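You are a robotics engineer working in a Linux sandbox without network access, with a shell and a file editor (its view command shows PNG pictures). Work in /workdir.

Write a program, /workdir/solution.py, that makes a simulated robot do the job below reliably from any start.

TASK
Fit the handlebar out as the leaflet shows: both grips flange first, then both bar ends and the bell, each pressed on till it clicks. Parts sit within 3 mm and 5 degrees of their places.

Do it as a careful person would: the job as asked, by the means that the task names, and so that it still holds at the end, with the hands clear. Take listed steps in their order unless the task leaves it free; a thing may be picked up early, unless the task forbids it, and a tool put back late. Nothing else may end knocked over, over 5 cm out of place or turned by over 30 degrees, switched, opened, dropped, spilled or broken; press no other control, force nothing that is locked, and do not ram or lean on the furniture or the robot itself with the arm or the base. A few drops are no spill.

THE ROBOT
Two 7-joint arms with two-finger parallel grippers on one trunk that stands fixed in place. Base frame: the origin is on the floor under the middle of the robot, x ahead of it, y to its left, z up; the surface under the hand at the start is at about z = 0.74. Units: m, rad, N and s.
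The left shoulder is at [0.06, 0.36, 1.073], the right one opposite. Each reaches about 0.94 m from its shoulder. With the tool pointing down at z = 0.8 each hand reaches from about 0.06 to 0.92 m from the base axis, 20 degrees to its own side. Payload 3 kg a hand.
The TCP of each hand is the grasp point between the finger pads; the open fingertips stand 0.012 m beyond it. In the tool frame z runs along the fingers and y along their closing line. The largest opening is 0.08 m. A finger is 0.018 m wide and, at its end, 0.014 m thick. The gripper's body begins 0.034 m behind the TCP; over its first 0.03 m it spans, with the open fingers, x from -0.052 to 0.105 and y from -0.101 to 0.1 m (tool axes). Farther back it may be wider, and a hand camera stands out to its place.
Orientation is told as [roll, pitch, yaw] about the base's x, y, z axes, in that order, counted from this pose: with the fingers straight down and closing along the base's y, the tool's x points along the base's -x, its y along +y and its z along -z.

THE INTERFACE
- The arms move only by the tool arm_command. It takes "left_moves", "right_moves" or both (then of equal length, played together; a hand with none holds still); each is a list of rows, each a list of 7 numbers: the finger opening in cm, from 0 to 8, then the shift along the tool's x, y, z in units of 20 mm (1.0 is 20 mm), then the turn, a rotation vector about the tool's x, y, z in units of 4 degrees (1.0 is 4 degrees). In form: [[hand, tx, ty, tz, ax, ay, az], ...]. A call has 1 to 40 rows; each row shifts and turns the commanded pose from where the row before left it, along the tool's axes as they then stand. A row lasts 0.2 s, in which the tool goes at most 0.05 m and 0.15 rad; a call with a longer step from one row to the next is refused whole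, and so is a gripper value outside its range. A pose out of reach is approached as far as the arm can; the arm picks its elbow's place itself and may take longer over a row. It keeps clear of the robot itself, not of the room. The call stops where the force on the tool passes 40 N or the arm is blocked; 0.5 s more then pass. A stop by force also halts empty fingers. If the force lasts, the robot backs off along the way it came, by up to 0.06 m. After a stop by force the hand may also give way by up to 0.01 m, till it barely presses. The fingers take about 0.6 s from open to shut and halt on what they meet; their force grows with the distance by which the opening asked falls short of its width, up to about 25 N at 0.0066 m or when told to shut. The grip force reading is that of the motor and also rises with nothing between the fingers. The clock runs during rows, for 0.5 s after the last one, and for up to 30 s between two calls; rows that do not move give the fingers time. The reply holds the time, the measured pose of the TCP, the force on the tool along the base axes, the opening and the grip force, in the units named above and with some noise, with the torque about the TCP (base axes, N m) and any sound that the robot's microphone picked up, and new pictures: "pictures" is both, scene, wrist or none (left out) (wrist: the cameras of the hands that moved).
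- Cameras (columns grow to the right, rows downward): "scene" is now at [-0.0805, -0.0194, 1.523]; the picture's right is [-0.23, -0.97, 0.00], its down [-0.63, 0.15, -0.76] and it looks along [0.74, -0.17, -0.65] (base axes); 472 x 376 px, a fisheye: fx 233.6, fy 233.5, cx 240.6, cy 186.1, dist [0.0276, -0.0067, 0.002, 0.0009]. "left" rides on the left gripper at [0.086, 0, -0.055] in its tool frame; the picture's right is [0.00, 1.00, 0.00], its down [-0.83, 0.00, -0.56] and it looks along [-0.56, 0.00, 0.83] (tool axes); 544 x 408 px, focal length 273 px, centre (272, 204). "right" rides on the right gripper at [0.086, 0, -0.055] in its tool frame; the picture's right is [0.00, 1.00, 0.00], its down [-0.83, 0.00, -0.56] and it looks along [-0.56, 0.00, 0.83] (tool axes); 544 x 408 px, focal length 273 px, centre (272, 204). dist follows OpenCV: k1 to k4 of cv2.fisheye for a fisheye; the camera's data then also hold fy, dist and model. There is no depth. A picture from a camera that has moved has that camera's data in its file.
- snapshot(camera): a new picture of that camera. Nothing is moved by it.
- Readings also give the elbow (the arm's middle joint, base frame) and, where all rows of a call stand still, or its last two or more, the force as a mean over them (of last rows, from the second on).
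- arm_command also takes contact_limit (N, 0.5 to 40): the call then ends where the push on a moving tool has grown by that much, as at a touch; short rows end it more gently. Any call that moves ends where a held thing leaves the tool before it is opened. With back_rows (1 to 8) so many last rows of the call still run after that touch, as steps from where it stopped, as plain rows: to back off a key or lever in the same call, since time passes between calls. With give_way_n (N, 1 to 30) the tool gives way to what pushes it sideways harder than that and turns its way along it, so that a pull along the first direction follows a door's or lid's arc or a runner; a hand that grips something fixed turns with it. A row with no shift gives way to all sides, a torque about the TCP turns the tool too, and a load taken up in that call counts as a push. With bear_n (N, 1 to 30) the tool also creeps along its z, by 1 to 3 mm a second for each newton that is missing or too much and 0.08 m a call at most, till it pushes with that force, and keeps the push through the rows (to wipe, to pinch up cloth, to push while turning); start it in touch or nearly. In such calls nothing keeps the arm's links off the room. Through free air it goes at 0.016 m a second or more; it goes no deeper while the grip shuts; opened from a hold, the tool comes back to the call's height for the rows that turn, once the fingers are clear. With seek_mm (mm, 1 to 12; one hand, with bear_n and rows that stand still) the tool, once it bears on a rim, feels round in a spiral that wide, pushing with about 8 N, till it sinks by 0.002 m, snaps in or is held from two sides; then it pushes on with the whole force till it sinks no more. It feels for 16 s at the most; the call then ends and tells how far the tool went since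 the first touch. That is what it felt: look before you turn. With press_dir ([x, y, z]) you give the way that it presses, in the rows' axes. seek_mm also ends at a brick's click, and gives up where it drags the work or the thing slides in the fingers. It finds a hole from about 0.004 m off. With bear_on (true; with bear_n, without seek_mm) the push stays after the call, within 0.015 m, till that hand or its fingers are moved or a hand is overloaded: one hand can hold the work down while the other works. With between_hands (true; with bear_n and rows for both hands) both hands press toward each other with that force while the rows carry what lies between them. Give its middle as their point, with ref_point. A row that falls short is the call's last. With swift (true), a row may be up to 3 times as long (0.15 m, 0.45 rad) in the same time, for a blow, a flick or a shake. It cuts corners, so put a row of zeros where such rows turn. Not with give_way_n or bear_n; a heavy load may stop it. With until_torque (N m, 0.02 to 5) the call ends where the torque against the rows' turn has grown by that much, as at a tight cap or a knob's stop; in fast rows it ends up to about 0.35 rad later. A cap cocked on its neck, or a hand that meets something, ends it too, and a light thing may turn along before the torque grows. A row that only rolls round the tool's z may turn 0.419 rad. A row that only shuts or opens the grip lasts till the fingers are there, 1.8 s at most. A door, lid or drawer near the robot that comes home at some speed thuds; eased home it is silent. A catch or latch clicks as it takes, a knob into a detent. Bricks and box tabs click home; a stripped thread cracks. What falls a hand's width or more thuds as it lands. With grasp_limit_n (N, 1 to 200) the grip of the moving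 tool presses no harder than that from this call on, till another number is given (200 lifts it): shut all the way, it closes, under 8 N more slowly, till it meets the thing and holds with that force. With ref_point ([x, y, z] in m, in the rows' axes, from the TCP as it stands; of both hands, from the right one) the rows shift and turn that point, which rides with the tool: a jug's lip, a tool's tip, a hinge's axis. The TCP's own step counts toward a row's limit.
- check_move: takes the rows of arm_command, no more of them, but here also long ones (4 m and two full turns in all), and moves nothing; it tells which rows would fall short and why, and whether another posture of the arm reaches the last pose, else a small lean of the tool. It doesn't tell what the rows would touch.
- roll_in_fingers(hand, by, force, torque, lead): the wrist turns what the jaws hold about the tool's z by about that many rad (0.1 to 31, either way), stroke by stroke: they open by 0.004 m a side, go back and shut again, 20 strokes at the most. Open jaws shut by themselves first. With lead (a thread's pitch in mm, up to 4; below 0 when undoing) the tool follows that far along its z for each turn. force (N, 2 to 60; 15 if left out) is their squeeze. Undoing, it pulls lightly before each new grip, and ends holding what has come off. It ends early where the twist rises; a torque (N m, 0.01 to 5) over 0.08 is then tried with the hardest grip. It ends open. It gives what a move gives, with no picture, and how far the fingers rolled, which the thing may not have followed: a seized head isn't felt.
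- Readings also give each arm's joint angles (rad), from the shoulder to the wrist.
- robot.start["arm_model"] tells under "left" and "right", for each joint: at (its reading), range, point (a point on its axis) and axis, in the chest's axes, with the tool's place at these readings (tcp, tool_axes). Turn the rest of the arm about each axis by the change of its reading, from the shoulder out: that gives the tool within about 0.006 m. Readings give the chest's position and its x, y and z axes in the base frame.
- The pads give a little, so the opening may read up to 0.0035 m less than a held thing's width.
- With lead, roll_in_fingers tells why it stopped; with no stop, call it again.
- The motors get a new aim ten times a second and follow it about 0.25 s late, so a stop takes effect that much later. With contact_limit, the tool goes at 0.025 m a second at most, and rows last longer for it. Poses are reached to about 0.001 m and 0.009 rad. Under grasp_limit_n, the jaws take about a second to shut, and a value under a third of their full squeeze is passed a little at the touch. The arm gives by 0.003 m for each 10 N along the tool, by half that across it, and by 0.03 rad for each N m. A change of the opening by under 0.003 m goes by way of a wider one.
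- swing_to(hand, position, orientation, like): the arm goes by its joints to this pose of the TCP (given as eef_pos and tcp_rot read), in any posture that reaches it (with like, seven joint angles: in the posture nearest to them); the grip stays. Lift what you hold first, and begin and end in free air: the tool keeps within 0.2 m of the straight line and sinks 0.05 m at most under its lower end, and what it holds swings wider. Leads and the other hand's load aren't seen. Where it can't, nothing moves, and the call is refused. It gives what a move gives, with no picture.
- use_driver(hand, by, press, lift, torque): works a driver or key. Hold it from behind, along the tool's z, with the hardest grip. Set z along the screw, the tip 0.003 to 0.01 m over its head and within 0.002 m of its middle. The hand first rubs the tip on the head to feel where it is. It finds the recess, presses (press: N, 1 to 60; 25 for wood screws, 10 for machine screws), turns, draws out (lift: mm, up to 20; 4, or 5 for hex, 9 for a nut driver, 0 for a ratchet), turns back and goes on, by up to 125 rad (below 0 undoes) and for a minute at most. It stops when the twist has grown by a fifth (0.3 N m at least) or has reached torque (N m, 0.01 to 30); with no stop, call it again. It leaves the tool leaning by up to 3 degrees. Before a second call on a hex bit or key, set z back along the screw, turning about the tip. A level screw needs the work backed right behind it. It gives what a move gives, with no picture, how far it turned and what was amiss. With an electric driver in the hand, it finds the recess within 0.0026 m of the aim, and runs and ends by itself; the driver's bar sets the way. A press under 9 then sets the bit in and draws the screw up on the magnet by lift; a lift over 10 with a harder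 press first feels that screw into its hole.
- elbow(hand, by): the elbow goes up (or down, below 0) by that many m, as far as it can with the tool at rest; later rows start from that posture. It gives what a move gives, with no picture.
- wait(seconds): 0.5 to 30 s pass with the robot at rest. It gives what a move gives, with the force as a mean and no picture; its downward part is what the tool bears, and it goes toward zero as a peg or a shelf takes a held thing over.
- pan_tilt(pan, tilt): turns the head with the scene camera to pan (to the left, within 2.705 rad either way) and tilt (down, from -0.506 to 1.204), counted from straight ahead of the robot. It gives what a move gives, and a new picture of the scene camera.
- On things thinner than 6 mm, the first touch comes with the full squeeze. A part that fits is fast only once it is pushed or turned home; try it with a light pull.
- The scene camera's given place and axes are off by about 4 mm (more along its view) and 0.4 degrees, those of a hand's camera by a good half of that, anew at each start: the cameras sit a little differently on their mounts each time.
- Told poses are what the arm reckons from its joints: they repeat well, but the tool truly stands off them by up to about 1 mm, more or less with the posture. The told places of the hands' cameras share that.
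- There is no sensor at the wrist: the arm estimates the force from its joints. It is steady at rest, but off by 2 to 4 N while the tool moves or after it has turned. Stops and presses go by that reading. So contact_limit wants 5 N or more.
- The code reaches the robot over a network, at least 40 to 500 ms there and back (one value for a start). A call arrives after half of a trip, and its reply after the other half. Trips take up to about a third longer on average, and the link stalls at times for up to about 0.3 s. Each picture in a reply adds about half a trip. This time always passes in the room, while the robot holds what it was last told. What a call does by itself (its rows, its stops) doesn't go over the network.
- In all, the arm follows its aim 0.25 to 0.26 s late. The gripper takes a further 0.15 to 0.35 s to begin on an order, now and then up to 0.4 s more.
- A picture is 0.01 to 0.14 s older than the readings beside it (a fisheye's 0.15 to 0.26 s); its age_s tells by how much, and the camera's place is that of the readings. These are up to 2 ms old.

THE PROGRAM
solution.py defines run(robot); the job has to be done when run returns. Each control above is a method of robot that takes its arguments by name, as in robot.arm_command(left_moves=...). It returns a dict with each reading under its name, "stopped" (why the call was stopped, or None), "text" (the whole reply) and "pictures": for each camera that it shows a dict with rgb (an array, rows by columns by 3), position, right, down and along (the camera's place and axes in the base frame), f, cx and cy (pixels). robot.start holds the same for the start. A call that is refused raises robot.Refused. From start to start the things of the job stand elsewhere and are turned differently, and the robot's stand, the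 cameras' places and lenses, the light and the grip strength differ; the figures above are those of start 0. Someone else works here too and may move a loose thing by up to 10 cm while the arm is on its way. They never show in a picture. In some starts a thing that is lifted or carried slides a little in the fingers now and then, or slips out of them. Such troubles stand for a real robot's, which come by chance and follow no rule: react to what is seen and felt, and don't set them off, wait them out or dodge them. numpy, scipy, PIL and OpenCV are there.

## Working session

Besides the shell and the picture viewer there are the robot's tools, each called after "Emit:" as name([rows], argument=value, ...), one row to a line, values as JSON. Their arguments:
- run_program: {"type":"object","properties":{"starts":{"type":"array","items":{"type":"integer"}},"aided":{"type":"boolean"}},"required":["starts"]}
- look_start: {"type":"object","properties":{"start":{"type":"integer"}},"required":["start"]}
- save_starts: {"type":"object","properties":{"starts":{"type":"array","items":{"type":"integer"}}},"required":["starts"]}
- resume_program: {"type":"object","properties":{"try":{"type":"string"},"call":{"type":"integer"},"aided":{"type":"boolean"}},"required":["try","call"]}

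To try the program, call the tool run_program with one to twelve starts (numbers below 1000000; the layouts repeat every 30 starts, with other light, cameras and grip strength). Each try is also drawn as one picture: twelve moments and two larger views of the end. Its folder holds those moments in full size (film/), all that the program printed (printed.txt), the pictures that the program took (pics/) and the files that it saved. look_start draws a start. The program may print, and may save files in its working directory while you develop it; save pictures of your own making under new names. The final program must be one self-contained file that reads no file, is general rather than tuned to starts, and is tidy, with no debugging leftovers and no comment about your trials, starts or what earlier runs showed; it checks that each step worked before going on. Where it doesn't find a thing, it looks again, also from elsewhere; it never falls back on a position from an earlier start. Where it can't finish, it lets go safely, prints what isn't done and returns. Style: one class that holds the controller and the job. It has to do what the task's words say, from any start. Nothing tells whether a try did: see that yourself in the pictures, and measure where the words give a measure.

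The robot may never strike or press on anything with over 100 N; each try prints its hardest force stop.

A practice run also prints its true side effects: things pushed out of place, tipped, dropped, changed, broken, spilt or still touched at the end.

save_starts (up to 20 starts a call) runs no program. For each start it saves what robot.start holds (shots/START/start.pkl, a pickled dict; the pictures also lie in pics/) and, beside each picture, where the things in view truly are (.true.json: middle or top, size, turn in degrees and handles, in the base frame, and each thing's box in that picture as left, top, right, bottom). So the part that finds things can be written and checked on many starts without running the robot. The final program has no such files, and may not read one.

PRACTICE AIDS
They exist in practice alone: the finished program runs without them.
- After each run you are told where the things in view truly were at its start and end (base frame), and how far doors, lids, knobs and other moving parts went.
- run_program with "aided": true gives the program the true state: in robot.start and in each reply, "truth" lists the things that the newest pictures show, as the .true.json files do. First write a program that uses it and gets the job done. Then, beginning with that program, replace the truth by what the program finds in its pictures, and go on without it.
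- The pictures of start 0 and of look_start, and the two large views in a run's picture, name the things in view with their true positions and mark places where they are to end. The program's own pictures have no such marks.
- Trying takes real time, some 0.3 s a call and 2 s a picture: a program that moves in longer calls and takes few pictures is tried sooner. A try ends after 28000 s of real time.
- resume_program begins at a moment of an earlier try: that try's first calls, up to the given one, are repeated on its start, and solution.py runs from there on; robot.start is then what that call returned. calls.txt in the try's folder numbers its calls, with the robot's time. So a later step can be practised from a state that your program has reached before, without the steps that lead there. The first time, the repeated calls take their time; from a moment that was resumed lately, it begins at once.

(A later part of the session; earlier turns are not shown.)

View /workdir/tmp/m.png

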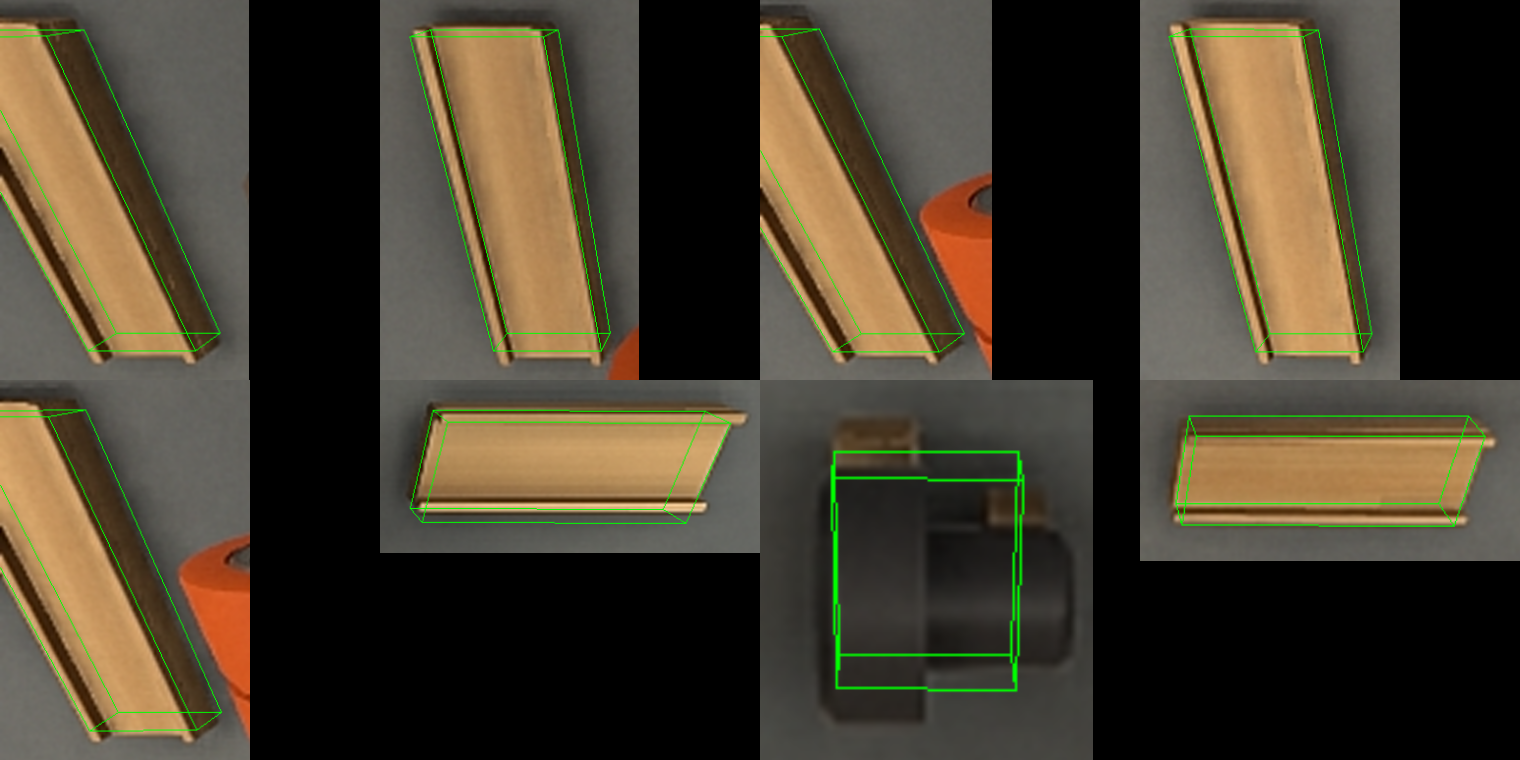

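```bash
cd /workdir; ls; cat mk.sh; wc -l src/*; cat src/vision.py
```

```text
dev
mk.sh
pics
runs
shots
solution.py
src
start0
tmp
#!/bin/sh
cd /workdir/src
if [ "$1" = clean ]; then cat vision.py job.py > ../solution.py; else cat vision.py job.py shim.py > ../solution.py; fi
python -c "import ast;ast.parse(open('/workdir/solution.py').read())" && wc -l ../solution.py
  472 src/job.py
   55 src/shim.py
  359 src/vision.py
  886 total
"""Fits out a handlebar: both grips, then both bar ends, then the bell, each pressed on till it clicks.

The parts and the bar are bodies of revolution. Their outlines are fitted to the pictures of the hand
cameras, which gives the pose of a part where it lies, its pose in the fingers and the pose of the bar.
"""
import re
from itertools import product
from types import SimpleNamespace as Record

import cv2
import numpy as np
from scipy.spatial.transform import Rotation

MM = 0.001
DEGREE = np.pi / 180
X, Y, Z = np.eye(3)
DOWN = np.diag([-1.0, 1.0, -1.0])


# Poses

def unit(v):
    return v / np.maximum(np.linalg.norm(v, axis=-1, keepdims=True), 1e-12)


def turn(vector):
    return Rotation.from_rotvec(vector).as_matrix()


def angle(a, b):
    return np.arccos(np.clip(unit(a) @ unit(b), -1, 1))


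def frame(axis, hint=Z):
    """The rotation whose z is axis and whose x is as near to hint as can be."""
    z = unit(axis)
    x = hint - z * (hint @ z)
    x = unit(x if np.linalg.norm(x) > 0.05 else X - z * z[0])
    return np.column_stack([x, np.cross(z, x), z])


def pose(p, R):
    return Record(p=np.array(p, float), R=np.array(R, float))


def chain(a, b):
    return pose(a.p + a.R @ b.p, a.R @ b.R)


def inverse(a):
    return pose(-a.R.T @ a.p, a.R.T)


def shifted(a, offset):
    return pose(a.p + offset, a.R)


# The kit. Sizes are in mm; a part's z is the way it is pressed on.

def lathe(profile, rims=(), origin=(0, 0, 0), axis=Z):
    """A body of revolution: its profile and the circular edges that show, as (height, radius)."""
    return Record(profile=np.array(profile, float) * MM, rims=np.array(rims, float).reshape(-1, 2) * MM,
                  at=pose(np.array(origin) * MM, frame(axis)))


def ring(start, end, radius):
    return lathe([(start, radius), (end, radius)], list(product((start, end), (radius, 11.06))), axis=Y)


def hsv(image):
    return cv2.cvtColor(image / 255, cv2.COLOR_RGB2HSV).transpose(2, 0, 1)


def orange(image):
    hue, saturation, value = hsv(image)
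    return np.float32((hue > 5) & (hue < 28) & (saturation > 0.62) & (value > 0.15))


def brass(image):
    hue, saturation, value = hsv(image)
    return np.float32((hue > 30) & (hue < 60) & (saturation > 0.6) & (value > 0.15))


def black(image):
    return -1.5 * np.log(np.clip(image.max(2), 35, 130) / 130)


def white(image):
    _, saturation, value = hsv(image)
    return np.clip(4 * (value - 0.35), 0, 1) * (saturation < 0.33)


def slate(image):
    _, saturation, value = hsv(image)
    return np.float32((saturation < 0.25) & (value < 0.55))


BAR = [lathe([(-210.4, 11.06), (210.4, 11.06)], list(product((-210.4, 210.4), (11.06, 8.88))), axis=Y),
       ring(-91.2, -86.5, 14.07), ring(86.5, 91.2, 14.07), ring(-23.6, 23.6, 16.06), ring(47.7, 63.4, 13.15),
       lathe([(8, 8.84), (17.2, 8.84), (17.2, 3.96), (26.7, 3.96)], [(17.2, 8.84), (17.2, 3.96), (26.7, 3.96)],
             origin=(0, 55.5, 0)),
       lathe([(-85, 14.85), (-12, 14.85)])]
BAR_HEIGHT = 126 * MM
SOCKET_HEIGHT = 20 * MM

# rests: how a part can lie on a level surface, as (degrees of its z from straight up, height of its origin).
GRIP = Record(
    name='grip', colour=orange, length=120 * MM, width=31.8 * MM, middle=0.0, hold=0.0, tip=60 * MM, travel=120 * MM,
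    rests=[(88, 17.9), (0, 60), (180, 60)],
    model=[lathe([(-60, 15.88), (56, 15.88), (56, 19.9), (60, 19.9)],
                 [(-60, 15.88), (-60, 11.2), (56, 19.9), (60, 19.9), (60, 12.8)])])
BAR_END = Record(
    name='bar end', colour=black, length=31 * MM, width=31.3 * MM, middle=0.0, hold=-10.5 * MM, tip=18 * MM,
    travel=18 * MM, rests=[(90, 15.6), (117, 13.9), (0, 13.2), (180, 18)],
    model=[lathe([(-13.17, 13.7), (-11.08, 15.64), (0, 15.64), (0, 8.58), (16.45, 8.58), (17.97, 7.03)],
                 [(-13.17, 13.7), (-11.08, 15.64), (0, 15.64), (16.45, 8.58), (17.97, 7.03)])])
BELL = Record(
    name='bell', colour=brass, length=40 * MM, width=39.9 * MM, middle=-18 * MM, hold=-17 * MM, tip=0.0,
    travel=9.5 * MM, rests=[(180, 0), (150, 8.5), (106, 16.2), (60, 27), (30, 30)],
    model=[lathe([(-34, 2.96), (-32.7, 2.96), (-32, 6.7), (-30.3, 11.06), (-27.7, 14.9), (-24.5, 17.74),
                  (-21, 19.4), (-17.4, 19.95), (-10.6, 19.95), (-10.6, 16.9), (0, 16.9)],
                 [(-34, 2.96), (-10.6, 19.95), (0, 16.9)])])


# Outlines of models, and what hides them

def cones(model, at):
    """A model as rows of cone sections: base, axis, length and the two radii."""
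    rows = []
    for piece in model:
        here = chain(at, piece.at)
        axis = here.R[:, 2]
        rows += [[*(here.p + s0 * axis), *axis, s1 - s0, r0, r1]
                 for (s0, r0), (s1, r1) in zip(piece.profile[:-1], piece.profile[1:]) if s1 > s0]
    return np.array(rows)


def finger_cones(tool, gap):
    rows, y = [], gap / 2 / MM
    for side, (a, b, radius) in product((-1, 1), (((0, y - 1, 1.5), (0, y + 17, 1.5), 13),
                                                  ((0, y + 11, -4), (0, y + 26, -30), 13),
                                                  ((0, y + 8, -36), (0, y + 40, -36), 16))):
        a, b = (tool.p + tool.R @ (np.array(v) * [MM, side * MM, MM]) for v in (a, b))
        rows.append([*a, *unit(b - a), np.linalg.norm(b - a), radius * MM, radius * MM])
    return np.array(rows)


def hidden(points, eye, solids, margin=0.15 * MM):
    """For each point, whether the line from it to the eye passes through one of the cones."""
    base, axis, length, r0, r1 = solids[:, :3], solids[:, 3:6], *solids[:, 6:].T
    q, d = points[:, None] - base, (eye - points)[:, None]
    s, ds = (q * axis).sum(2), (d * axis).sum(2)
    ds = np.where(abs(ds) < 1e-9, 1e-9, ds)
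    ends = np.sort([-s / ds, (length - s) / ds], axis=0)
    t0 = np.maximum(ends[0], 3 * margin / np.linalg.norm(d, axis=2))
    t1 = np.minimum(ends[1], 1)
    slope = (r1 - r0) / length
    r, dr = r0 - margin + slope * s, slope * ds
    a = (d * d).sum(2) - ds ** 2 - dr ** 2
    b = (q * d).sum(2) - s * ds - r * dr
    c = (q * q).sum(2) - s ** 2 - r ** 2
    deepest = np.clip(-b / np.maximum(a, 1e-12), t0, t1)
    least = np.min([(a * t + 2 * b) * t + c for t in (t0, t1, deepest)], axis=0)
    return ((t1 > t0) & (least < 0)).any(1)


def outline(model, at, eye, spacing):
    """Points on the rims and the silhouette of a model, and their tangents."""
    found = []
    for piece in model:
        here = chain(at, piece.at)
        e = here.R.T @ (eye - here.p)
        rise, flare = np.diff(piece.profile, axis=0).T
        s, r = piece.profile[:-1].T
        # A strip of the surface faces the eye within this angle of the eye's bearing.
        facing = np.arccos(np.clip((r * rise + flare * (e[2] - s))
                                   / np.maximum(np.hypot(e[0], e[1]) * rise, 1e-12), -1, 1))
        runs = [(rim, rim, 0, np.pi) for rim in piece.rims]
        runs += [(a, b, limb, limb) for a, b, limb in zip(piece.profile, piece.profile[1:], facing) if 0 < limb < np.pi]
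        runs += [(corner, corner, one, other) for corner, one, other in zip(piece.profile[1:], facing, facing[1:])
                 if one != other and not (piece.rims == corner).all(1).any()]
        for (a, b, first, last), side in product(runs, (-1, 1)):
            count = round((np.linalg.norm(b - a) + a[1] * abs(last - first)) / spacing)
            t = (np.arange(count)[:, None] + 0.5) / max(count, 1)
            around = np.arctan2(e[1], e[0]) + side * (first + t * (last - first))
            out = np.cos(around) * X + np.sin(around) * Y
            height, radius = np.hsplit(a + t * (b - a), 2)
            tangents = out @ [Y, -X, 0 * Z] if first != last else unit((b - a)[0] * Z + (b - a)[1] * out)
            found.append((here.p + (radius * out + height * Z) @ here.R.T, tangents @ here.R.T))
    return [np.concatenate(column) for column in zip(*found)]


def pad_edges(gap):
    """Points on the finger pads' edges in the tool frame, their tangents and outward directions."""
    rows = []
    for side in (-1, 1):
        back, shank = side * (gap / 2 / MM + 9.44), side * (gap / 2 / MM + 8.15)
        rows += [((9.1, back, -3.8), (9.1, back, 7.5), (0, side, 0)),
                 ((6.1, shank, -5.8), (-5.9, shank, -5.8), (0, side, 0)),
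                 ((9.1, back - 2 * side, 9.5), (9.1, back - 7 * side, 9.5), (0, 0, 1)),
                 ((-7.9, back - side, -5.8), (-7.9, back - 6 * side, -5.8), (-1, 0, 0))]
    a, b, out = np.repeat(np.array(rows), 12, axis=0).transpose(1, 0, 2)
    t = np.tile(np.linspace(0, 1, 12), len(rows))[:, None]
    return (a + t * (b - a)) * MM, unit(b - a), out


# Pictures. A view holds an image, its camera and the cones that block its sight.

def project(view, points):
    q = (points - view.camera.p) @ view.camera.R
    return view.centre + view.f * q[..., :2] / np.maximum(q[..., 2:], 1e-3)


def in_picture(view, pixels):
    return ((pixels > 3) & (pixels < np.array(view.image.shape[1::-1]) - 4)).all(-1)


def sample(image, pixels):
    return cv2.remap(image, np.float32(pixels), None, cv2.INTER_LINEAR, borderMode=cv2.BORDER_REPLICATE)


def normals(view, points, tangents):
    return unit((project(view, points + 1e-4 * tangents) - project(view, points))[:, ::-1] * [1, -1])


def seen_outline(model, at, view, spacing):
    """The outline points that the view can see, and their normals in the picture."""
    points, tangents = outline(model, at, view.camera.p, spacing)
    keep = in_picture(view, project(view, points))
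    keep[keep] = ~hidden(points[keep], view.camera.p, np.vstack([cones(model, at), view.blocks]))
    return points[keep], normals(view, points[keep], tangents[keep])


def nearest_edges(image, pixels, n, reach):
    """Along each normal, the offset in pixels to the best colour edge within reach, and its contrast."""
    offsets = np.arange(-reach - 1.5, reach + 1.6, 0.5)
    line = pixels[:, None] + offsets[:, None] * n[:, None]
    beside = (n[:, ::-1] * [1, -1])[:, None]
    profile = sum(sample(image, line + k * beside) for k in (-1, 0, 1)) / 3
    jump = np.sqrt(((profile[:, 4:] - profile[:, :-4]) ** 2).mean(2))
    offsets = offsets[3:-3]
    left, middle, right = jump[:, :-2], jump[:, 1:-1], jump[:, 2:]
    merit = np.sqrt(middle) * ((middle >= left) & (middle > right)) * np.exp(-0.5 * (offsets / reach) ** 2)
    best = np.arange(len(n)), merit.argmax(1)
    fine = 0.25 * (right[best] - left[best]) / np.maximum(2 * middle[best] - left[best] - right[best], 1e-6)
    offset = offsets[best[1]] + np.clip(fine, -0.25, 0.25)
    edge = pixels[:, None] + offset[:, None, None] * n[:, None]
    askew = np.sqrt(((sample(image, edge + beside) - sample(image, edge - beside)) ** 2).mean((1, 2)))
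    return offset, middle[best] * (merit[best] > 0) * (askew < 0.6 * middle[best] + 2)


def jacobian(view, points, n, pivot):
    """How far the points move along their normals, in pixels, for a shift and a turn about the pivot."""
    q = (points - view.camera.p) @ view.camera.R
    slope = np.column_stack([n, -(n * q[:, :2]).sum(1) / q[:, 2]]) * view.f / q[:, 2:] @ view.camera.R.T
    return np.hstack([slope, np.cross(points - pivot, slope)])


def robust_step(J, miss, weight, spread, drift, scale):
    """The shift and turn that best undo the misses, heedless of outliers and held back by the spread."""
    prior, step = np.diag(np.repeat(spread, 3) ** -2.0), np.zeros(6)
    for widen in (4, 2, 1.4, 1, 1):
        w = weight / (1 + ((miss - J @ step) / (scale * widen)) ** 2) ** 2 / (2 * scale) ** 2
        step = np.linalg.solve(J.T * w @ J + prior, J.T @ (w * miss) - prior @ drift)
    return step


def nudged(at, step):
    return pose(at.p + step[:3], turn(step[3:]) @ at.R)


def calibrate(view, tool, gap):
    """Moves the view's camera to where the open finger pads show it to be; gives the share of edges that agree."""
    points, tangents, out = (v @ tool.R.T for v in pad_edges(gap))
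    points = points + tool.p
    pixels, n = project(view, points), normals(view, points, tangents)
    n *= np.sign(((project(view, points + MM * out) - pixels) * n).sum(1))[:, None]
    shifts = np.mgrid[-30:31, -30:31].reshape(2, -1, 1).transpose(1, 2, 0)
    shade = np.log(view.image.mean(2) + 10)
    for pad in np.split(np.arange(len(points)), 2):
        moved = pixels[pad] + shifts
        contrast = sample(shade, moved + 2 * n[pad]) - sample(shade, moved - 2 * n[pad])
        pixels[pad] += shifts[np.clip(contrast, -1, 0.6).mean(1).argmax()]
    drift = np.zeros(6)
    for reach in (3, 3, 2, 1.5):
        offset, contrast = nearest_edges(view.image, pixels, n, reach)
        miss = ((pixels - project(view, points)) * n).sum(1) + offset
        step = robust_step(-jacobian(view, points, n, view.camera.p), miss, np.clip(contrast / 30, 0, 1),
                           (2.5 * MM, 0.004), drift, max(0.4, np.median(abs(miss)) / 2))
        drift += step
        view.camera = nudged(view.camera, step)
        pixels = project(view, points)
    return np.mean(abs(miss) < 0.8)


def refine(model, guess, views, spread=(0.02, 0.5), reaches=(8, 6, 4, 3, 2, 1.5, 1.5)):
    """The pose near guess whose outline lies on the views' edges, with the share that does as its score."""
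    at, drift = pose(guess.p, guess.R), np.zeros(6)
    for reach in reaches:
        found = []
        for view in views:
            spacing = np.clip(3 * np.linalg.norm(at.p - view.camera.p) / view.f, MM, 3 * MM)
            points, n = seen_outline(model, at, view, spacing)
            if len(points):
                found.append((jacobian(view, points, n, at.p),
                              *nearest_edges(view.image, project(view, points), n, reach)))
        if sum(len(rows[0]) for rows in found) < 20:
            return Record(p=guess.p, R=guess.R, score=0.0)
        J, miss, contrast = (np.concatenate(column) for column in zip(*found))
        step = robust_step(J, miss, np.clip(contrast / 12, 0, 1) ** 2, spread, drift, max(0.5, reach / 3))
        drift += step
        at = nudged(at, step)
    at.score = np.mean((abs(miss - J @ step) < 0.8) * np.clip(contrast / 6, 0, 1))
    return at


def locate(model, guesses, view, radius, grain, plane=(X, Y), spread=(0.01, 0.3)):
    """Slides each guess about in a plane over the picture's edges, refines the likeliest and gives the best."""
    steps = np.arange(-(radius // grain), radius // grain + 1) * grain
    shifts = np.array(list(product(steps, steps))) @ np.array(plane)
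    width = max(1.0, 0.7 * grain * view.f / np.linalg.norm(guesses[0].p - view.camera.p))
    image = cv2.GaussianBlur(view.image, (0, 0), width / 2)
    ranked = []
    for guess in guesses:
        points, n = seen_outline(model, guess, view, 2 * grain)
        if len(points) >= 10:
            pixels = project(view, points + shifts[:, None])
            contrast = abs(sample(image, pixels + width * n) - sample(image, pixels - width * n)).mean(2)
            merit = (contrast / (contrast + 15)).mean(1)
            ranked.append((merit.max(), shifted(guess, shifts[merit.argmax()])))
    ranked.sort(key=lambda entry: -entry[0])
    reaches = np.maximum(np.array([3, 2, 1.5, 1, 0.5, 0, 0]) * width, 1.5).round(1)
    fits = [refine(model, guess, [view], spread, reaches) for _, guess in ranked[:6]]
    return max(fits, key=lambda fit: fit.score, default=Record(p=guesses[0].p, R=guesses[0].R, score=0.0))


def blobs(view, colour, height, size):
    """Places on a level plane where the view shows a patch of that colour and size; those on the board first."""
    cell = 2.5 * MM
    x, y = np.mgrid[0.15:1.1:cell, -0.9:0.9:cell]
    points = np.dstack([x, y, np.full_like(x, height)])
    pixels = project(view, points)
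    plan = cv2.morphologyEx(sample(colour(view.image), pixels), cv2.MORPH_TOPHAT, np.ones((35, 35)))
    plan = cv2.GaussianBlur(plan * in_picture(view, pixels), (0, 0), size / 4 / cell)
    peaks = (plan == cv2.dilate(plan, np.ones((15, 15)))) & (plan > 0.2)
    board = cv2.blur(sample(slate(view.image), pixels), (61, 61))
    points = points[peaks][np.argsort(-(plan * (board + 0.1))[peaks])]
    return points[~hidden(points, view.camera.p, view.blocks)]


def resting_poses(part, place, floor):
    """The ways a part can lie on the floor with its middle over a place."""
    poses = []
    for tilt, height in part.rests:
        count = 1 + int(2 * np.pi * np.sin(tilt * DEGREE) * part.length / (12 * MM))
        for yaw in np.arange(count) * 2 * np.pi / count:
            R = turn(yaw * Z) @ turn(tilt * DEGREE * Y)
            poses.append(pose([*(place - part.middle * R[:, 2])[:2], floor + height * MM], R))
    return poses
```

```bash
cd /workdir; cat src/job.py; cat src/shim.py; cat dev/v2.py
```

```text
# The hand and the arm

def hand_boxes(opening):
    """The hand as columns that reach up from a least height over the TCP: x range, y range, height (mm)."""
    y = opening / 2 / MM
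    fingers = [(-10, 10, y, y + 14, -11), (-11, 11, y, y + 20, 10), (-11, 11, y, y + 28, 22)]
    mirrored = [(x0, x1, -y1, -y0, h) for x0, x1, y0, y1, h in fingers]
    body = [(-24, 24, -104, 104, 34), (-53, -24, -25, 25, 44), (24, 112, -20, 20, 48), (-46, 46, -46, 92, 100),
            (-55, 55, -55, 55, 140)]
    return np.array(fingers + mirrored + body) * MM


def clearance(tool, opening, obstacles, floor):
    """The least distance from the hand, or its way in along the fingers, to the obstacle points and the floor."""
    boxes = hand_boxes(opening)
    x, y, z = ((obstacles - tool.p) @ tool.R).T[:, :, None]
    apart = np.array([np.maximum(boxes[:, 0] - x, x - boxes[:, 1]), np.maximum(boxes[:, 2] - y, y - boxes[:, 3]),
                      z + boxes[:, 4]])
    distance = np.linalg.norm(np.maximum(apart, 0), axis=0) + np.minimum(apart.max(0), 0)
    lowest = min((boxes[:, [i, j, 4]] * [1, 1, -1] @ tool.R[2]).min() for i in (0, 1) for j in (2, 3))
    return min(distance.min(), 3 * (tool.p[2] + lowest - floor))


def surface(model, at):
    """Points spread over the surface of a model."""
    points = []
    for row in cones(model, at):
        axes, (length, r0, r1) = frame(row[3:6]), row[6:]
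        t, around = (grid.reshape(-1, 1) for grid in np.meshgrid(
            np.linspace(0, 1, 2 + int(length / (8 * MM))), np.arange(12) * np.pi / 6))
        out = np.cos(around) * X + np.sin(around) * Y
        points.append(row[:3] + ((r0 + t * (r1 - r0)) * out + t * length * Z) @ axes.T)
    return np.vstack(points)


def block(at, size):
    """Points spread through an upright box that stands on a pose."""
    x, y, z = (np.linspace(-0.5, 0.5, 2 + int(side / 8)) * side * MM for side in size)
    return at.p + np.array(list(product(x, y, z - z[0]))) @ at.R.T


def shoulder(side):
    return np.array([0.06, 0.36 * side, 1.073])


def stretch(side, tool):
    """The distance from the shoulder to the wrist."""
    arm = tool.p - 0.207 * tool.R[:, 2] - shoulder(side)
    return np.linalg.norm(arm - 0.088 * unit(arm - tool.R[:, 2] * (arm @ tool.R[:, 2])))


def heading(side, tool):
    """The tool's yaw, counted the way round that the last joint allows, and how far it is off mid-range."""
    R, arm = tool.R @ DOWN, tool.p - shoulder(side)
    middle = np.arctan2(arm[1], arm[0]) - side * 42 * DEGREE
    off = (np.arctan2(R[1, 0] - R[0, 1], R[0, 0] + R[1, 1]) - middle + np.pi) % (2 * np.pi) - np.pi
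    return middle + off, off


def awkwardness(side, tool):
    """A cost for a tool pose: little for an upright hand in easy reach, infinite for one that can't be had."""
    lean, reach, twist = angle(tool.R[:, 2], -Z), stretch(side, tool), abs(heading(side, tool)[1])
    if lean > 50 * DEGREE or not 0.25 < reach < 0.708 or twist > 168 * DEGREE:
        return np.inf
    return (lean / (20 * DEGREE)) ** 2 + (twist / (130 * DEGREE)) ** 4 + (max(reach - 0.67, 0) / 0.025) ** 2


def route(side, start, goal, stride):
    """The poses of even steps from start to goal."""
    yaws = [heading(side, at)[0] for at in (start, goal)]
    leans = [turn(-yaw * Z) @ at.R for yaw, at in zip(yaws, (start, goal))]
    change = Rotation.from_matrix(leans[1] @ leans[0].T).as_rotvec()
    count = 1 + int(max(np.linalg.norm(goal.p - start.p) / stride - 0.01,
                        (abs(yaws[1] - yaws[0]) + np.linalg.norm(change)) / 0.13))
    return [pose(start.p + t * (goal.p - start.p),
                 turn((yaws[0] + t * (yaws[1] - yaws[0])) * Z) @ turn(t * change) @ leans[0])
            for t in np.arange(1, count + 1) / count]


def backed(tool, distance):
    return shifted(tool, -distance * tool.R[:, 2])


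def tool_for(target, held, closing):
    """The tool pose that brings a held part onto the target, with the fingers closing along about that line."""
    R = frame(target.R[:, 2], closing) @ frame(held.R[:, 2], Y).T
    return pose(target.p - R @ held.p, R)


def tools_round(target, held):
    """The tool poses all round the target's axis that bring a held part onto it."""
    axes = frame(target.R[:, 2])
    return [tool_for(target, held, axes @ [np.sin(swing), np.cos(swing), 0]) for swing in np.arange(36) * np.pi / 18]


def site(name, part, place, axis):
    return Record(name=name, part=part, seat=pose(np.array(place) * MM, frame(axis)), done=False)


class Setback(Exception):
    """A step did not work out."""


class Fitter:
    """Controls both arms and does the job."""

    def __init__(self, robot):
        self.robot, self.reading = robot, robot.start
        self.hands = [Record(name=name, side=side, opening=0.08, part=None, held=None, mount=None)
                      for name, side in (('left', 1), ('right', -1))]
        for hand in self.hands:
            hand.aim = self.tool(hand)
        self.sites = [site('left grip', GRIP, (0, 150.4, 0), -Y), site('right grip', GRIP, (0, -150.4, 0), Y),
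                      site('left bar end', BAR_END, (0, 210.4, 0), -Y),
                      site('right bar end', BAR_END, (0, -210.4, 0), Y), site('bell', BELL, (0, 55.5, 17.2), -Z)]
        self.bar = None
        self.floor = 0.752
        self.loose = []
        self.fixtures = []
        self.clicked = False

    # Moving

    def tool(self, hand):
        R = Rotation.from_euler('xyz', self.reading[hand.name + '_tcp_rot']).as_matrix()
        return pose(self.reading[hand.name + '_eef_pos'], R @ DOWN)

    def gap(self, hand):
        return self.reading[hand.name + '_finger_gap']

    def force(self, hand):
        return np.array(self.reading[hand.name + '_wrist_force'])

    @staticmethod
    def rows(hand, path):
        steps = [chain(inverse(a), b) for a, b in zip([hand.aim] + path, path)]
        return {hand.name + '_moves': [
            [100 * hand.opening, *(step.p / 0.02).tolist(),
             *(Rotation.from_matrix(step.R).as_rotvec() / (4 * DEGREE)).tolist()] for step in steps]}

    def move(self, hand, *goals, stride=0.03, rest=0, pictures='none', **limit):
        """Moves through the goals. With a contact_limit, tells whether it got there; any other stop is a setback."""
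        path = [step for a, b in zip((hand.aim,) + goals, goals) for step in route(hand.side, a, b, stride)]
        path += [path[-1] if path else hand.aim] * rest
        while path:
            leg, path = path[:40], path[40:]
            self.reading = self.robot.arm_command(**self.rows(hand, leg), **limit,
                                                  pictures='none' if path else pictures)
            self.clicked |= bool(re.search(r'heard:.*(snap|click)', self.reading['text']))
            stopped, tool = self.reading['stopped'], self.tool(hand)
            hand.aim = tool if stopped or np.linalg.norm(tool.p - leg[-1].p) > 15 * MM else leg[-1]
            if hand.part and self.gap(hand) < 0.6 * hand.part.width:
                raise Setback(f'the {hand.part.name} is not in the fingers')
            if stopped and limit:
                return False
            if stopped:
                raise Setback(f'the {hand.name} arm stopped: {stopped}')
        return True

    def settle(self, hand, goal):
        """Moves to a pose in free air and takes out what the arm still misses it by."""
        self.move(hand, goal, stride=0.015)
        for _ in range(3):
            miss = goal.p - self.tool(hand).p
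            if np.linalg.norm(miss) < 1.1 * MM:
                break
            self.move(hand, shifted(hand.aim, 0.7 * miss))

    def set_fingers(self, hand, opening):
        hand.opening = opening
        self.move(hand, rest=4)

    def aloft(self, tool):
        """The pose drawn back along the fingers till it is clear over the bar."""
        height = self.floor + BAR_HEIGHT + 75 * MM
        return backed(tool, max(height - tool.p[2], 0) / max(-tool.R[2, 2], 0.5))

    def travel(self, hand, goal, **options):
        """Goes up, across and down to the goal, with the other hand out of the way."""
        self.park(self.hands[hand is self.hands[0]])
        self.move(hand, self.aloft(hand.aim), self.aloft(goal), goal, **options)

    def park(self, hand):
        goal = pose([0.4, 0.4 * hand.side, self.floor + 0.3], DOWN)
        if np.linalg.norm(hand.aim.p - goal.p) > 0.02:
            self.move(hand, self.aloft(hand.aim), goal)

    def reaches(self, hand, *goals):
        path = [step for a, b in zip((hand.aim,) + goals, goals) for step in route(hand.side, a, b, 0.3)[::-6][::-1]]
        return 'short' not in self.robot.check_move(**self.rows(hand, path))['text']

    # Seeing

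    def view(self, hand):
        """The hand camera's picture in the last reading."""
        shot, tool = self.reading['pictures'][hand.name], self.tool(hand)
        camera = pose(shot['position'], np.column_stack([shot['right'], shot['down'], shot['along']]))
        view = Record(image=np.float32(shot['rgb']), camera=chain(camera, hand.mount) if hand.mount else camera,
                      f=shot['f'], centre=np.array([shot['cx'], shot['cy']]) - 0.5, tool=tool,
                      fingers=finger_cones(tool, self.gap(hand)))
        view.blocks = view.fingers
        return view

    def look(self, hand, *goals):
        self.move(hand, *goals, rest=1, pictures='wrist')
        return self.view(hand)

    def calibrate_camera(self, hand):
        """Learns how the camera sits on its mount from where it sees the open fingers."""
        for nearer in (0, 0.1, 0.2):
            view = self.look(hand, pose([0.6 - nearer, 0.2 * hand.side, self.floor + 0.36], turn(0.25 * Y) @ DOWN))
            told = view.camera
            if calibrate(view, view.tool, self.gap(hand)) > 0.75:
                hand.mount = chain(inverse(told), view.camera)
                return view
        raise Setback(f'the {hand.name} camera does not show the fingers clearly')

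    def assembly(self):
        """The model of the bar with the parts that are on it."""
        return BAR + [Record(profile=piece.profile, rims=piece.rims, at=chain(place.seat, piece.at))
                      for place in self.sites if place.done for piece in place.part.model]

    def find_bar(self, views):
        for view in views:
            for place in blobs(view, white, self.floor + SOCKET_HEIGHT, 55 * MM)[:3]:
                guesses = [pose(place + (BAR_HEIGHT - SOCKET_HEIGHT) * Z, turn(yaw * DEGREE * Z))
                           for yaw in range(-44, 45, 2)]
                found = locate(BAR, guesses, view, 36 * MM, 3 * MM, spread=(0.01, 0.05))
                if found.score > 0.6:
                    fits = [refine(BAR, pose(found.p, found.R @ turn(yaw * Z)), [view], (0.01, 0.05), (2, 1.5))
                            for yaw in (0, np.pi)]
                    self.bar = max(fits, key=lambda fit: fit.score)
                    self.floor = self.bar.p[2] - BAR_HEIGHT
                    self.fixtures.append(block(shifted(self.bar, -BAR_HEIGHT * Z), (57, 57, 41)))
                    return
        raise Setback('the handlebar is not to be seen')

    def sightings(self, part, view, count):
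        """The poses of loose parts of this kind that a view shows, the best first."""
        view.blocks = np.vstack([view.fingers, cones(self.assembly(), self.bar)])
        places = blobs(view, part.colour, self.floor + 18 * MM, part.length)
        local = (places - self.bar.p) @ self.bar.R
        places = places[(places[:, 0] < self.bar.p[0] + 0.15) & (abs(local[:, :2]).max(1) > 35 * MM)]
        fits = [self.resting_pose(part, place, view) for place in places[:count]]
        return sorted(fits, key=lambda fit: -fit.score)

    def resting_pose(self, part, place, view):
        guesses = resting_poses(part, place, self.floor + 2 * MM)
        return locate(part.model, guesses, view, part.length / 3, part.length / 30 + 0.5 * MM)

    def survey(self, views):
        """Notes the loose parts that these views show."""
        self.loose = []
        for part, view in product((GRIP, BELL, BAR_END), views):
            for fit in self.sightings(part, view, 3):
                if fit.score > 0.5:
                    self.note(part, fit)

    def note(self, part, fit):
        same = [other for other in self.loose if other.part is part and np.linalg.norm(other.p - fit.p) < 30 * MM]
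        self.loose = [other for other in self.loose if not any(other is one for one in same)]
        fit.part = part
        self.loose.append(fit)

    def overlook(self, hand, place, height, yaw=0.0):
        """A tool pose in reach from which the camera looks down on a place."""
        tool = pose([*place[:2], self.floor + height], turn(yaw * Z) @ DOWN)
        while stretch(hand.side, tool) > 0.69:
            tool = shifted(tool, 0.01 * unit((shoulder(hand.side) - tool.p) * [1, 1, 0]))
        return tool

    def find(self, place):
        """A close look at the loose part that is to go to a site."""
        part, seat = place.part, chain(self.bar, place.seat)
        for fresh in (False, True, True):
            if fresh:
                self.survey([self.look_from(hand, self.overlook(hand, self.bar.p + [-0.15, 0.2 * hand.side, 0], 0.35))
                             for hand in self.hands])
            known = [other for other in self.loose if other.part is part]
            for other in sorted(known, key=lambda other: abs(other.p[1] - seat.p[1]) - other.score / 2):
                hand = self.hands[int(other.p[1] < min(self.bar.p[1], 0) - 0.03)]
                view = self.look_from(hand, self.overlook(hand, other.p, 0.205))
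                self.loose = [thing for thing in self.loose if thing is not other]
                fits = [fit for fit in self.sightings(part, view, 3) if fit.score > 0.62]
                for fit in fits:
                    self.note(part, fit)
                if fits:
                    return min(fits, key=lambda fit: np.linalg.norm(fit.p - other.p) - fit.score / 2)
        raise Setback(f'no {part.name} is to be seen')

    def look_from(self, hand, tool):
        self.travel(hand, tool, rest=1, pictures='wrist')
        return self.view(hand)

    def see_held(self, hand, view):
        """Updates the pose of the part in the fingers; gives how far its tip was off from where it was thought."""
        part, before = hand.part, chain(view.tool, hand.held)
        view.blocks = view.fingers
        fit = refine(part.model, before, [view], (0.005, 0.1))
        if fit.score < 0.6:
            guesses = [chain(view.tool, chain(pose([0, 0, 0], turn(pitch * DEGREE * Y)), hand.held))
                       for pitch in range(-40, 41, 4)]
            fit = locate(part.model, guesses, view, 15 * MM, 1.5 * MM, view.tool.R.T[[0, 2]], (0.005, 0.1))
        if fit.score < 0.5:
            raise Setback(f'the {part.name} is not seen clearly in the fingers')
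        hand.held = chain(inverse(view.tool), fit)
        view.blocks = np.vstack([view.fingers, cones(part.model, fit)])
        return np.linalg.norm(fit.p - before.p + part.tip * (fit.R - before.R)[:, 2])

    def see_bar(self, views):
        """Updates the pose of the bar, which has some play in its socket."""
        model, foot = self.assembly(), pose(-0.11 * Z, np.eye(3))
        guesses = [chain(chain(self.bar, foot), chain(pose([0, 0, 0], turn(tilt * DEGREE * X)), inverse(foot)))
                   for tilt in np.arange(-4, 4.1, 0.5)]
        fits = [refine(model, guess, views, (0.005, 0.03)) for guess in
                (self.bar, locate(model, guesses, views[0], 9 * MM, 1.5 * MM, spread=(0.005, 0.03)))]
        fit = max(fits, key=lambda fit: fit.score)
        if fit.score < 0.5:
            raise Setback('the handlebar is not seen clearly')
        self.bar = fit

    # Planning

    def obstacles(self, without=None):
        return np.vstack([surface(self.assembly(), self.bar), *self.fixtures,
                          *(surface(other.part.model, other) for other in self.loose if other is not without)])

    def best_tool(self, hand, target, held, opening, obstacles, run_up=0.0):
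        """The easiest tool pose, and its cost, at which the part is on the target and the hand is clear."""
        best, least = None, np.inf
        options = [(max(awkwardness(hand.side, at) for at in (tool, shifted(tool, -run_up * target.R[:, 2]))), tool)
                   for tool in tools_round(target, held) if tool.R[2, 2] < -0.6]
        for cost, tool in sorted(options, key=lambda option: option[0]):
            if cost >= least:
                break
            room = clearance(tool, opening, obstacles, self.floor)
            cost += np.inf if room < -2 * MM else (max(10 * MM - room, 0) / (4 * MM)) ** 2
            if cost < least:
                best, least = tool, cost
        return best, least

    def plan(self, thing, place):
        """The hand and the grasp that best serve both to pick a part up and to press it on."""
        part, seat = place.part, chain(self.bar, place.seat)
        around, opening = self.obstacles(thing), part.width + 12 * MM
        plans = []
        holds = part.hold + (np.array([0, -15, 15, -30, 30]) * MM if part is GRIP else np.zeros(1))
        for hand, hold, pitch in product(self.hands, holds, np.arange(-130, 131, 10) * DEGREE):
            R = turn(pitch * Y)
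            held = pose(-hold * R[:, 2], R)
            grasp, cost = self.best_tool(hand, thing, held, opening, around)
            if grasp:
                tool, more = self.best_tool(hand, seat, held, opening, around, part.travel)
                if tool:
                    cost += more + abs(hold - part.hold) / (20 * MM)
                    plans.append(Record(hand=hand, held=held, grasp=grasp, tool=tool, opening=opening, cost=cost))
        for plan in sorted(plans, key=lambda plan: plan.cost)[:12]:
            lifted = self.aloft(plan.grasp)
            if self.reaches(plan.hand, lifted, plan.grasp, lifted, plan.tool):
                return plan
        raise Setback(f'there is no way to take hold of the {part.name}')

    # The steps of the job

    def pick(self, thing, plan):
        hand, part = plan.hand, thing.part
        hand.opening = 0.08
        views = [self.look_from(hand, backed(plan.grasp, 45 * MM))]
        views[0].blocks = np.vstack([views[0].fingers, cones(self.assembly(), self.bar)])
        fit = locate(part.model, [thing], views[0], 9 * MM, 1.5 * MM)
        if fit.score < 0.55 or angle(fit.R[:, 2], thing.R[:, 2]) > 15 * DEGREE:
            raise Setback(f'the {part.name} does not lie as it did')
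        grasp = tool_for(fit, plan.held, plan.grasp.R[:, 1])
        hand.opening = plan.opening
        self.move(hand, backed(grasp, 32 * MM), rest=2)
        if not self.move(hand, grasp, stride=4 * MM, contact_limit=8):
            raise Setback(f'the hand met something beside the {part.name}')
        views.append(self.look(hand))
        fit = refine(part.model, fit, views, (0.005, 0.1))
        if refine(part.model, fit, views[1:], (0.002, 0.03), (3, 2, 1.5)).score < 0.5:
            raise Setback(f'the {part.name} is not between the fingers')
        self.settle(hand, tool_for(fit, plan.held, grasp.R[:, 1]))
        self.set_fingers(hand, 0.0)
        if abs(self.gap(hand) - part.width + 1.5 * MM) > 4 * MM:
            raise Setback(f'the fingers did not shut on the {part.name}')
        hand.part, hand.held = part, chain(inverse(self.tool(hand)), fit)
        self.loose = [other for other in self.loose if other is not thing]
        self.move(hand, backed(hand.aim, 30 * MM), stride=0.01)

    def line_up(self, hand, place, closing):
        """Sights the site from both sides and brings the part just short of it; gives the tool's pose at the seat."""
        part, views = hand.part, []
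        seat = chain(self.bar, place.seat)
        tool, axis = tool_for(seat, hand.held, closing), seat.R[:, 2]
        focus = seat.p + (part.tip - part.travel + 35 * MM) * axis
        level = frame(-Z, tool.R[:, 0])
        for side in (-1, 1):
            over = pose(focus - level @ [25 * MM, side * 55 * MM, 0], tool.R)
            over.p[2] = tool.p[2] + 48 * MM
            while stretch(hand.side, over) > 0.705:
                over = shifted(over, 5 * MM * unit((shoulder(hand.side) - over.p) * [1, 1, 0]))
            views.append(self.look(hand, over) if views else self.look_from(hand, over))
            self.see_held(hand, views[-1])
        self.see_bar(views)
        seat = chain(self.bar, place.seat)
        short = -(part.travel + 7 * MM) * seat.R[:, 2]
        start = shifted(tool_for(seat, hand.held, closing), short)
        self.move(hand, pose([*start.p[:2], hand.aim.p[2]], start.R), stride=0.02)
        for _ in range(4):
            tool = tool_for(seat, hand.held, closing)
            self.settle(hand, shifted(tool, short))
            if self.see_held(hand, self.look(hand)) < 0.7 * MM:
                return
        raise Setback(f'the {part.name} does not stay put in the fingers')

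    def push(self, hand, place):
        """Pushes the part home along its axis; tells whether it clicked."""
        part, axis, start = hand.part, chain(self.bar, place.seat).R[:, 2], hand.aim
        self.clicked = False
        gone = 7 * MM + part.travel
        if self.move(hand, shifted(start, 13 * MM * axis), stride=1.5 * MM, contact_limit=7):
            self.move(hand, shifted(start, (gone - 3 * MM) * axis), stride=4 * MM, contact_limit=9)
        for _ in range(12):
            if self.clicked or -self.force(hand) @ axis > 14:
                break
            self.move(hand, shifted(hand.aim, 1.5 * MM * axis), rest=2)
        if not self.clicked:
            self.move(hand, start, stride=5 * MM)
        return self.clicked

    def let_go(self, hand):
        part, hand.part = hand.part, None
        self.move(hand, self.tool(hand))
        self.set_fingers(hand, part.width + 20 * MM)
        self.move(hand, backed(hand.aim, 40 * MM), stride=0.01)

    def fit_part(self, place):
        thing = self.find(place)
        plan = self.plan(thing, place)
        self.pick(thing, plan)
        for _ in range(4):
            self.line_up(plan.hand, place, plan.tool.R[:, 1])
            if self.push(plan.hand, place):
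                self.let_go(plan.hand)
                place.done = True
                return
        raise Setback(f'the {place.name} did not click')

    def run(self):
        views = [self.calibrate_camera(hand) for hand in self.hands]
        self.find_bar(views)
        self.survey(views)
        for place in self.sites:
            for _ in range(5):
                try:
                    self.fit_part(place)
                    break
                except Setback as setback:
                    print(f'{place.name}: {setback}')
                    for hand in self.hands:
                        hand.part, hand.opening = None, 0.08
            else:
                break
        for hand in self.hands:
            self.park(hand)
        print('not done:', [place.name for place in self.sites if not place.done])


def run(robot):
    Fitter(robot).run()


# ---- development shim
import pickle, time, traceback, sys
np.set_printoptions(precision=1, suppress=True, linewidth=220)
_print = print
def fmt(a):
    z = a.R[:, 2]
    return f"{a.p*1000} t{angle(z,Z)/DEGREE:.1f} y{np.arctan2(z[1],z[0])/DEGREE:.1f}" + (f" s{a.score:.2f}" if hasattr(a, 'score') else '')
class Spy:
    def __init__(s, robot): s._r = robot; s.start = robot.start; s.Refused = robot.Refused; s.n = 0; s.truth = robot.start.get('truth', [])
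    def __getattr__(s, k):
        f = getattr(s._r, k)
        def call(**a):
            r = f(**a); s.n += 1
            if r.get('pictures'): s.truth = r.get('truth', [])
            if k == 'check_move':
                if 'short' in r['text']: print(f'#{s.n} check', r['text'][:150])
                return r
            hs = [h for h in ('left', 'right') if h + '_moves' in a or a.get('hand') == h]
            ex = [l for l in r['text'].split('\n') if not l.startswith(('left_', 'right_', 'chest', 'head ', 'time_s', 'pictures', 'left joints allow', 'right joints allow'))]
            for h in hs:
                print(f"#{s.n} t{r['time_s']:.0f} {h[0]} n{len(a.get(h+'_moves',[]))}{' L%g'%a['contact_limit'] if 'contact_limit' in a else ''}{' pic' if r.get('pictures') else ''}", np.array(r[h + '_eef_pos']) * 1000, np.degrees(r[h + '_tcp_rot']), 'F', r[h + '_wrist_force'], f"g{r[h+'_finger_gap']*1000:.1f}", r['stopped'] or '', ex or '')
            return r
        return call
def traced(name, show):
    f = getattr(Fitter, name)
    def g(self, *a, **k):
        t = time.process_time()
        try: r = f(self, *a, **k)
        except Setback as e:
            if not hasattr(e, 'told'): e.told = 1; print(f'  !! {name}: {e}')
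            raise
        m = show(self, r, *a)
        if m is not None: print(f'  = {name} ({time.process_time()-t:.1f}s)', m)
        return r
    setattr(Fitter, name, g)
def tr(self, *names):
    return ' | '.join(f"{t['name'].split()[-1]} {np.array(t['centre'])*1000} t{t['tilt']}" for t in self.robot.truth if any(n in t['name'] for n in names))
def keep(self, v, hand):
    pickle.dump(dict(rgb=v.image.astype(np.uint8), camera=v.camera, f=v.f, centre=v.centre, tool=v.tool, gap=self.gap(hand), hand=hand.name, bar=self.bar, held=hand.held if hand.part else None,
                     part=hand.part and hand.part.name, done=[p.done for p in self.sites], floor=self.floor, truth=self.robot.truth), open(f'v{self.robot.n:03d}.pkl', 'wb'))
traced('view', lambda s, r, hand: keep(s, r, hand))
traced('find_bar', lambda s, r, *a: f'{s.bar.p*1000} {Rotation.from_matrix(s.bar.R).as_rotvec(degrees=True)} s{s.bar.score:.2f}')
traced('see_bar', lambda s, r, *a: f'{s.bar.p*1000} {Rotation.from_matrix(s.bar.R).as_rotvec(degrees=True)} s{s.bar.score:.2f} T {tr(s,"silver")}')
traced('survey', lambda s, r, *a: '; '.join(f'{t.part.name} {fmt(t)}' for t in s.loose))
traced('sightings', lambda s, r, part, v, n: f'{part.name}: ' + '; '.join(fmt(t) for t in r) + ' T ' + tr(s, part.name))
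traced('find', lambda s, r, *a: fmt(r))
traced('plan', lambda s, r, *a: r and f'{r.hand.name} held {fmt(r.held)} cost {r.cost:.2f} grasp {fmt(r.grasp)} yaw {heading(r.hand.side,r.grasp)[0]/DEGREE:.0f} tool {fmt(r.tool)} yaw {heading(r.hand.side,r.tool)[0]/DEGREE:.0f}')
traced('see_held', lambda s, r, hand, v: f'{r*1000:.1f} {fmt(hand.held)} s{_last[0].score:.2f} world {fmt(chain(v.tool,hand.held))} T {tr(s,hand.part.name)}')
_refine, _last = refine, [None]
def refine(*a, **k):
    _last[0] = _refine(*a, **k); return _last[0]
def run(robot):
    Fitter(Spy(robot)).run()
import sys,os,glob,types
_src=open('/workdir/src/vision.py').read()+open('/workdir/src/job.py').read()
exec(compile(_src,'sol','exec'))
_t=open('/workdir/dev/v1.py').read().split('\n',2)[2]
exec(_t)
PARTS={p.name:p for p in(GRIP,BAR_END,BELL)}
def V(run,n):
    d=load(glob.glob(f'/workdir/runs/{run}*/v{n:03d}.pkl')[0] if isinstance(n,int) else n); v=Record(**d); v.image=np.float32(v.rgb); v.fingers=v.blocks=finger_cones(v.tool,v.gap); return v
def fmt(a):
    z=a.R[:,2]; return f"{(a.p*1000).round(1)} t{angle(z,Z)/DEGREE:.1f} y{np.arctan2(z[1],z[0])/DEGREE:.1f}"+(f" s{a.score:.2f}" if hasattr(a,'score') else '')
def fitter(v):
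    st=load('/workdir/shots/0/start.pkl'); F=Fitter(Record(start=st)); F.bar=v.bar; F.floor=v.floor
    for p,d in zip(F.sites,v.done): p.done=d
    return F
def out(ims,cols): cv2.imwrite('/workdir/tmp/m.png',tile(ims,cols))
```

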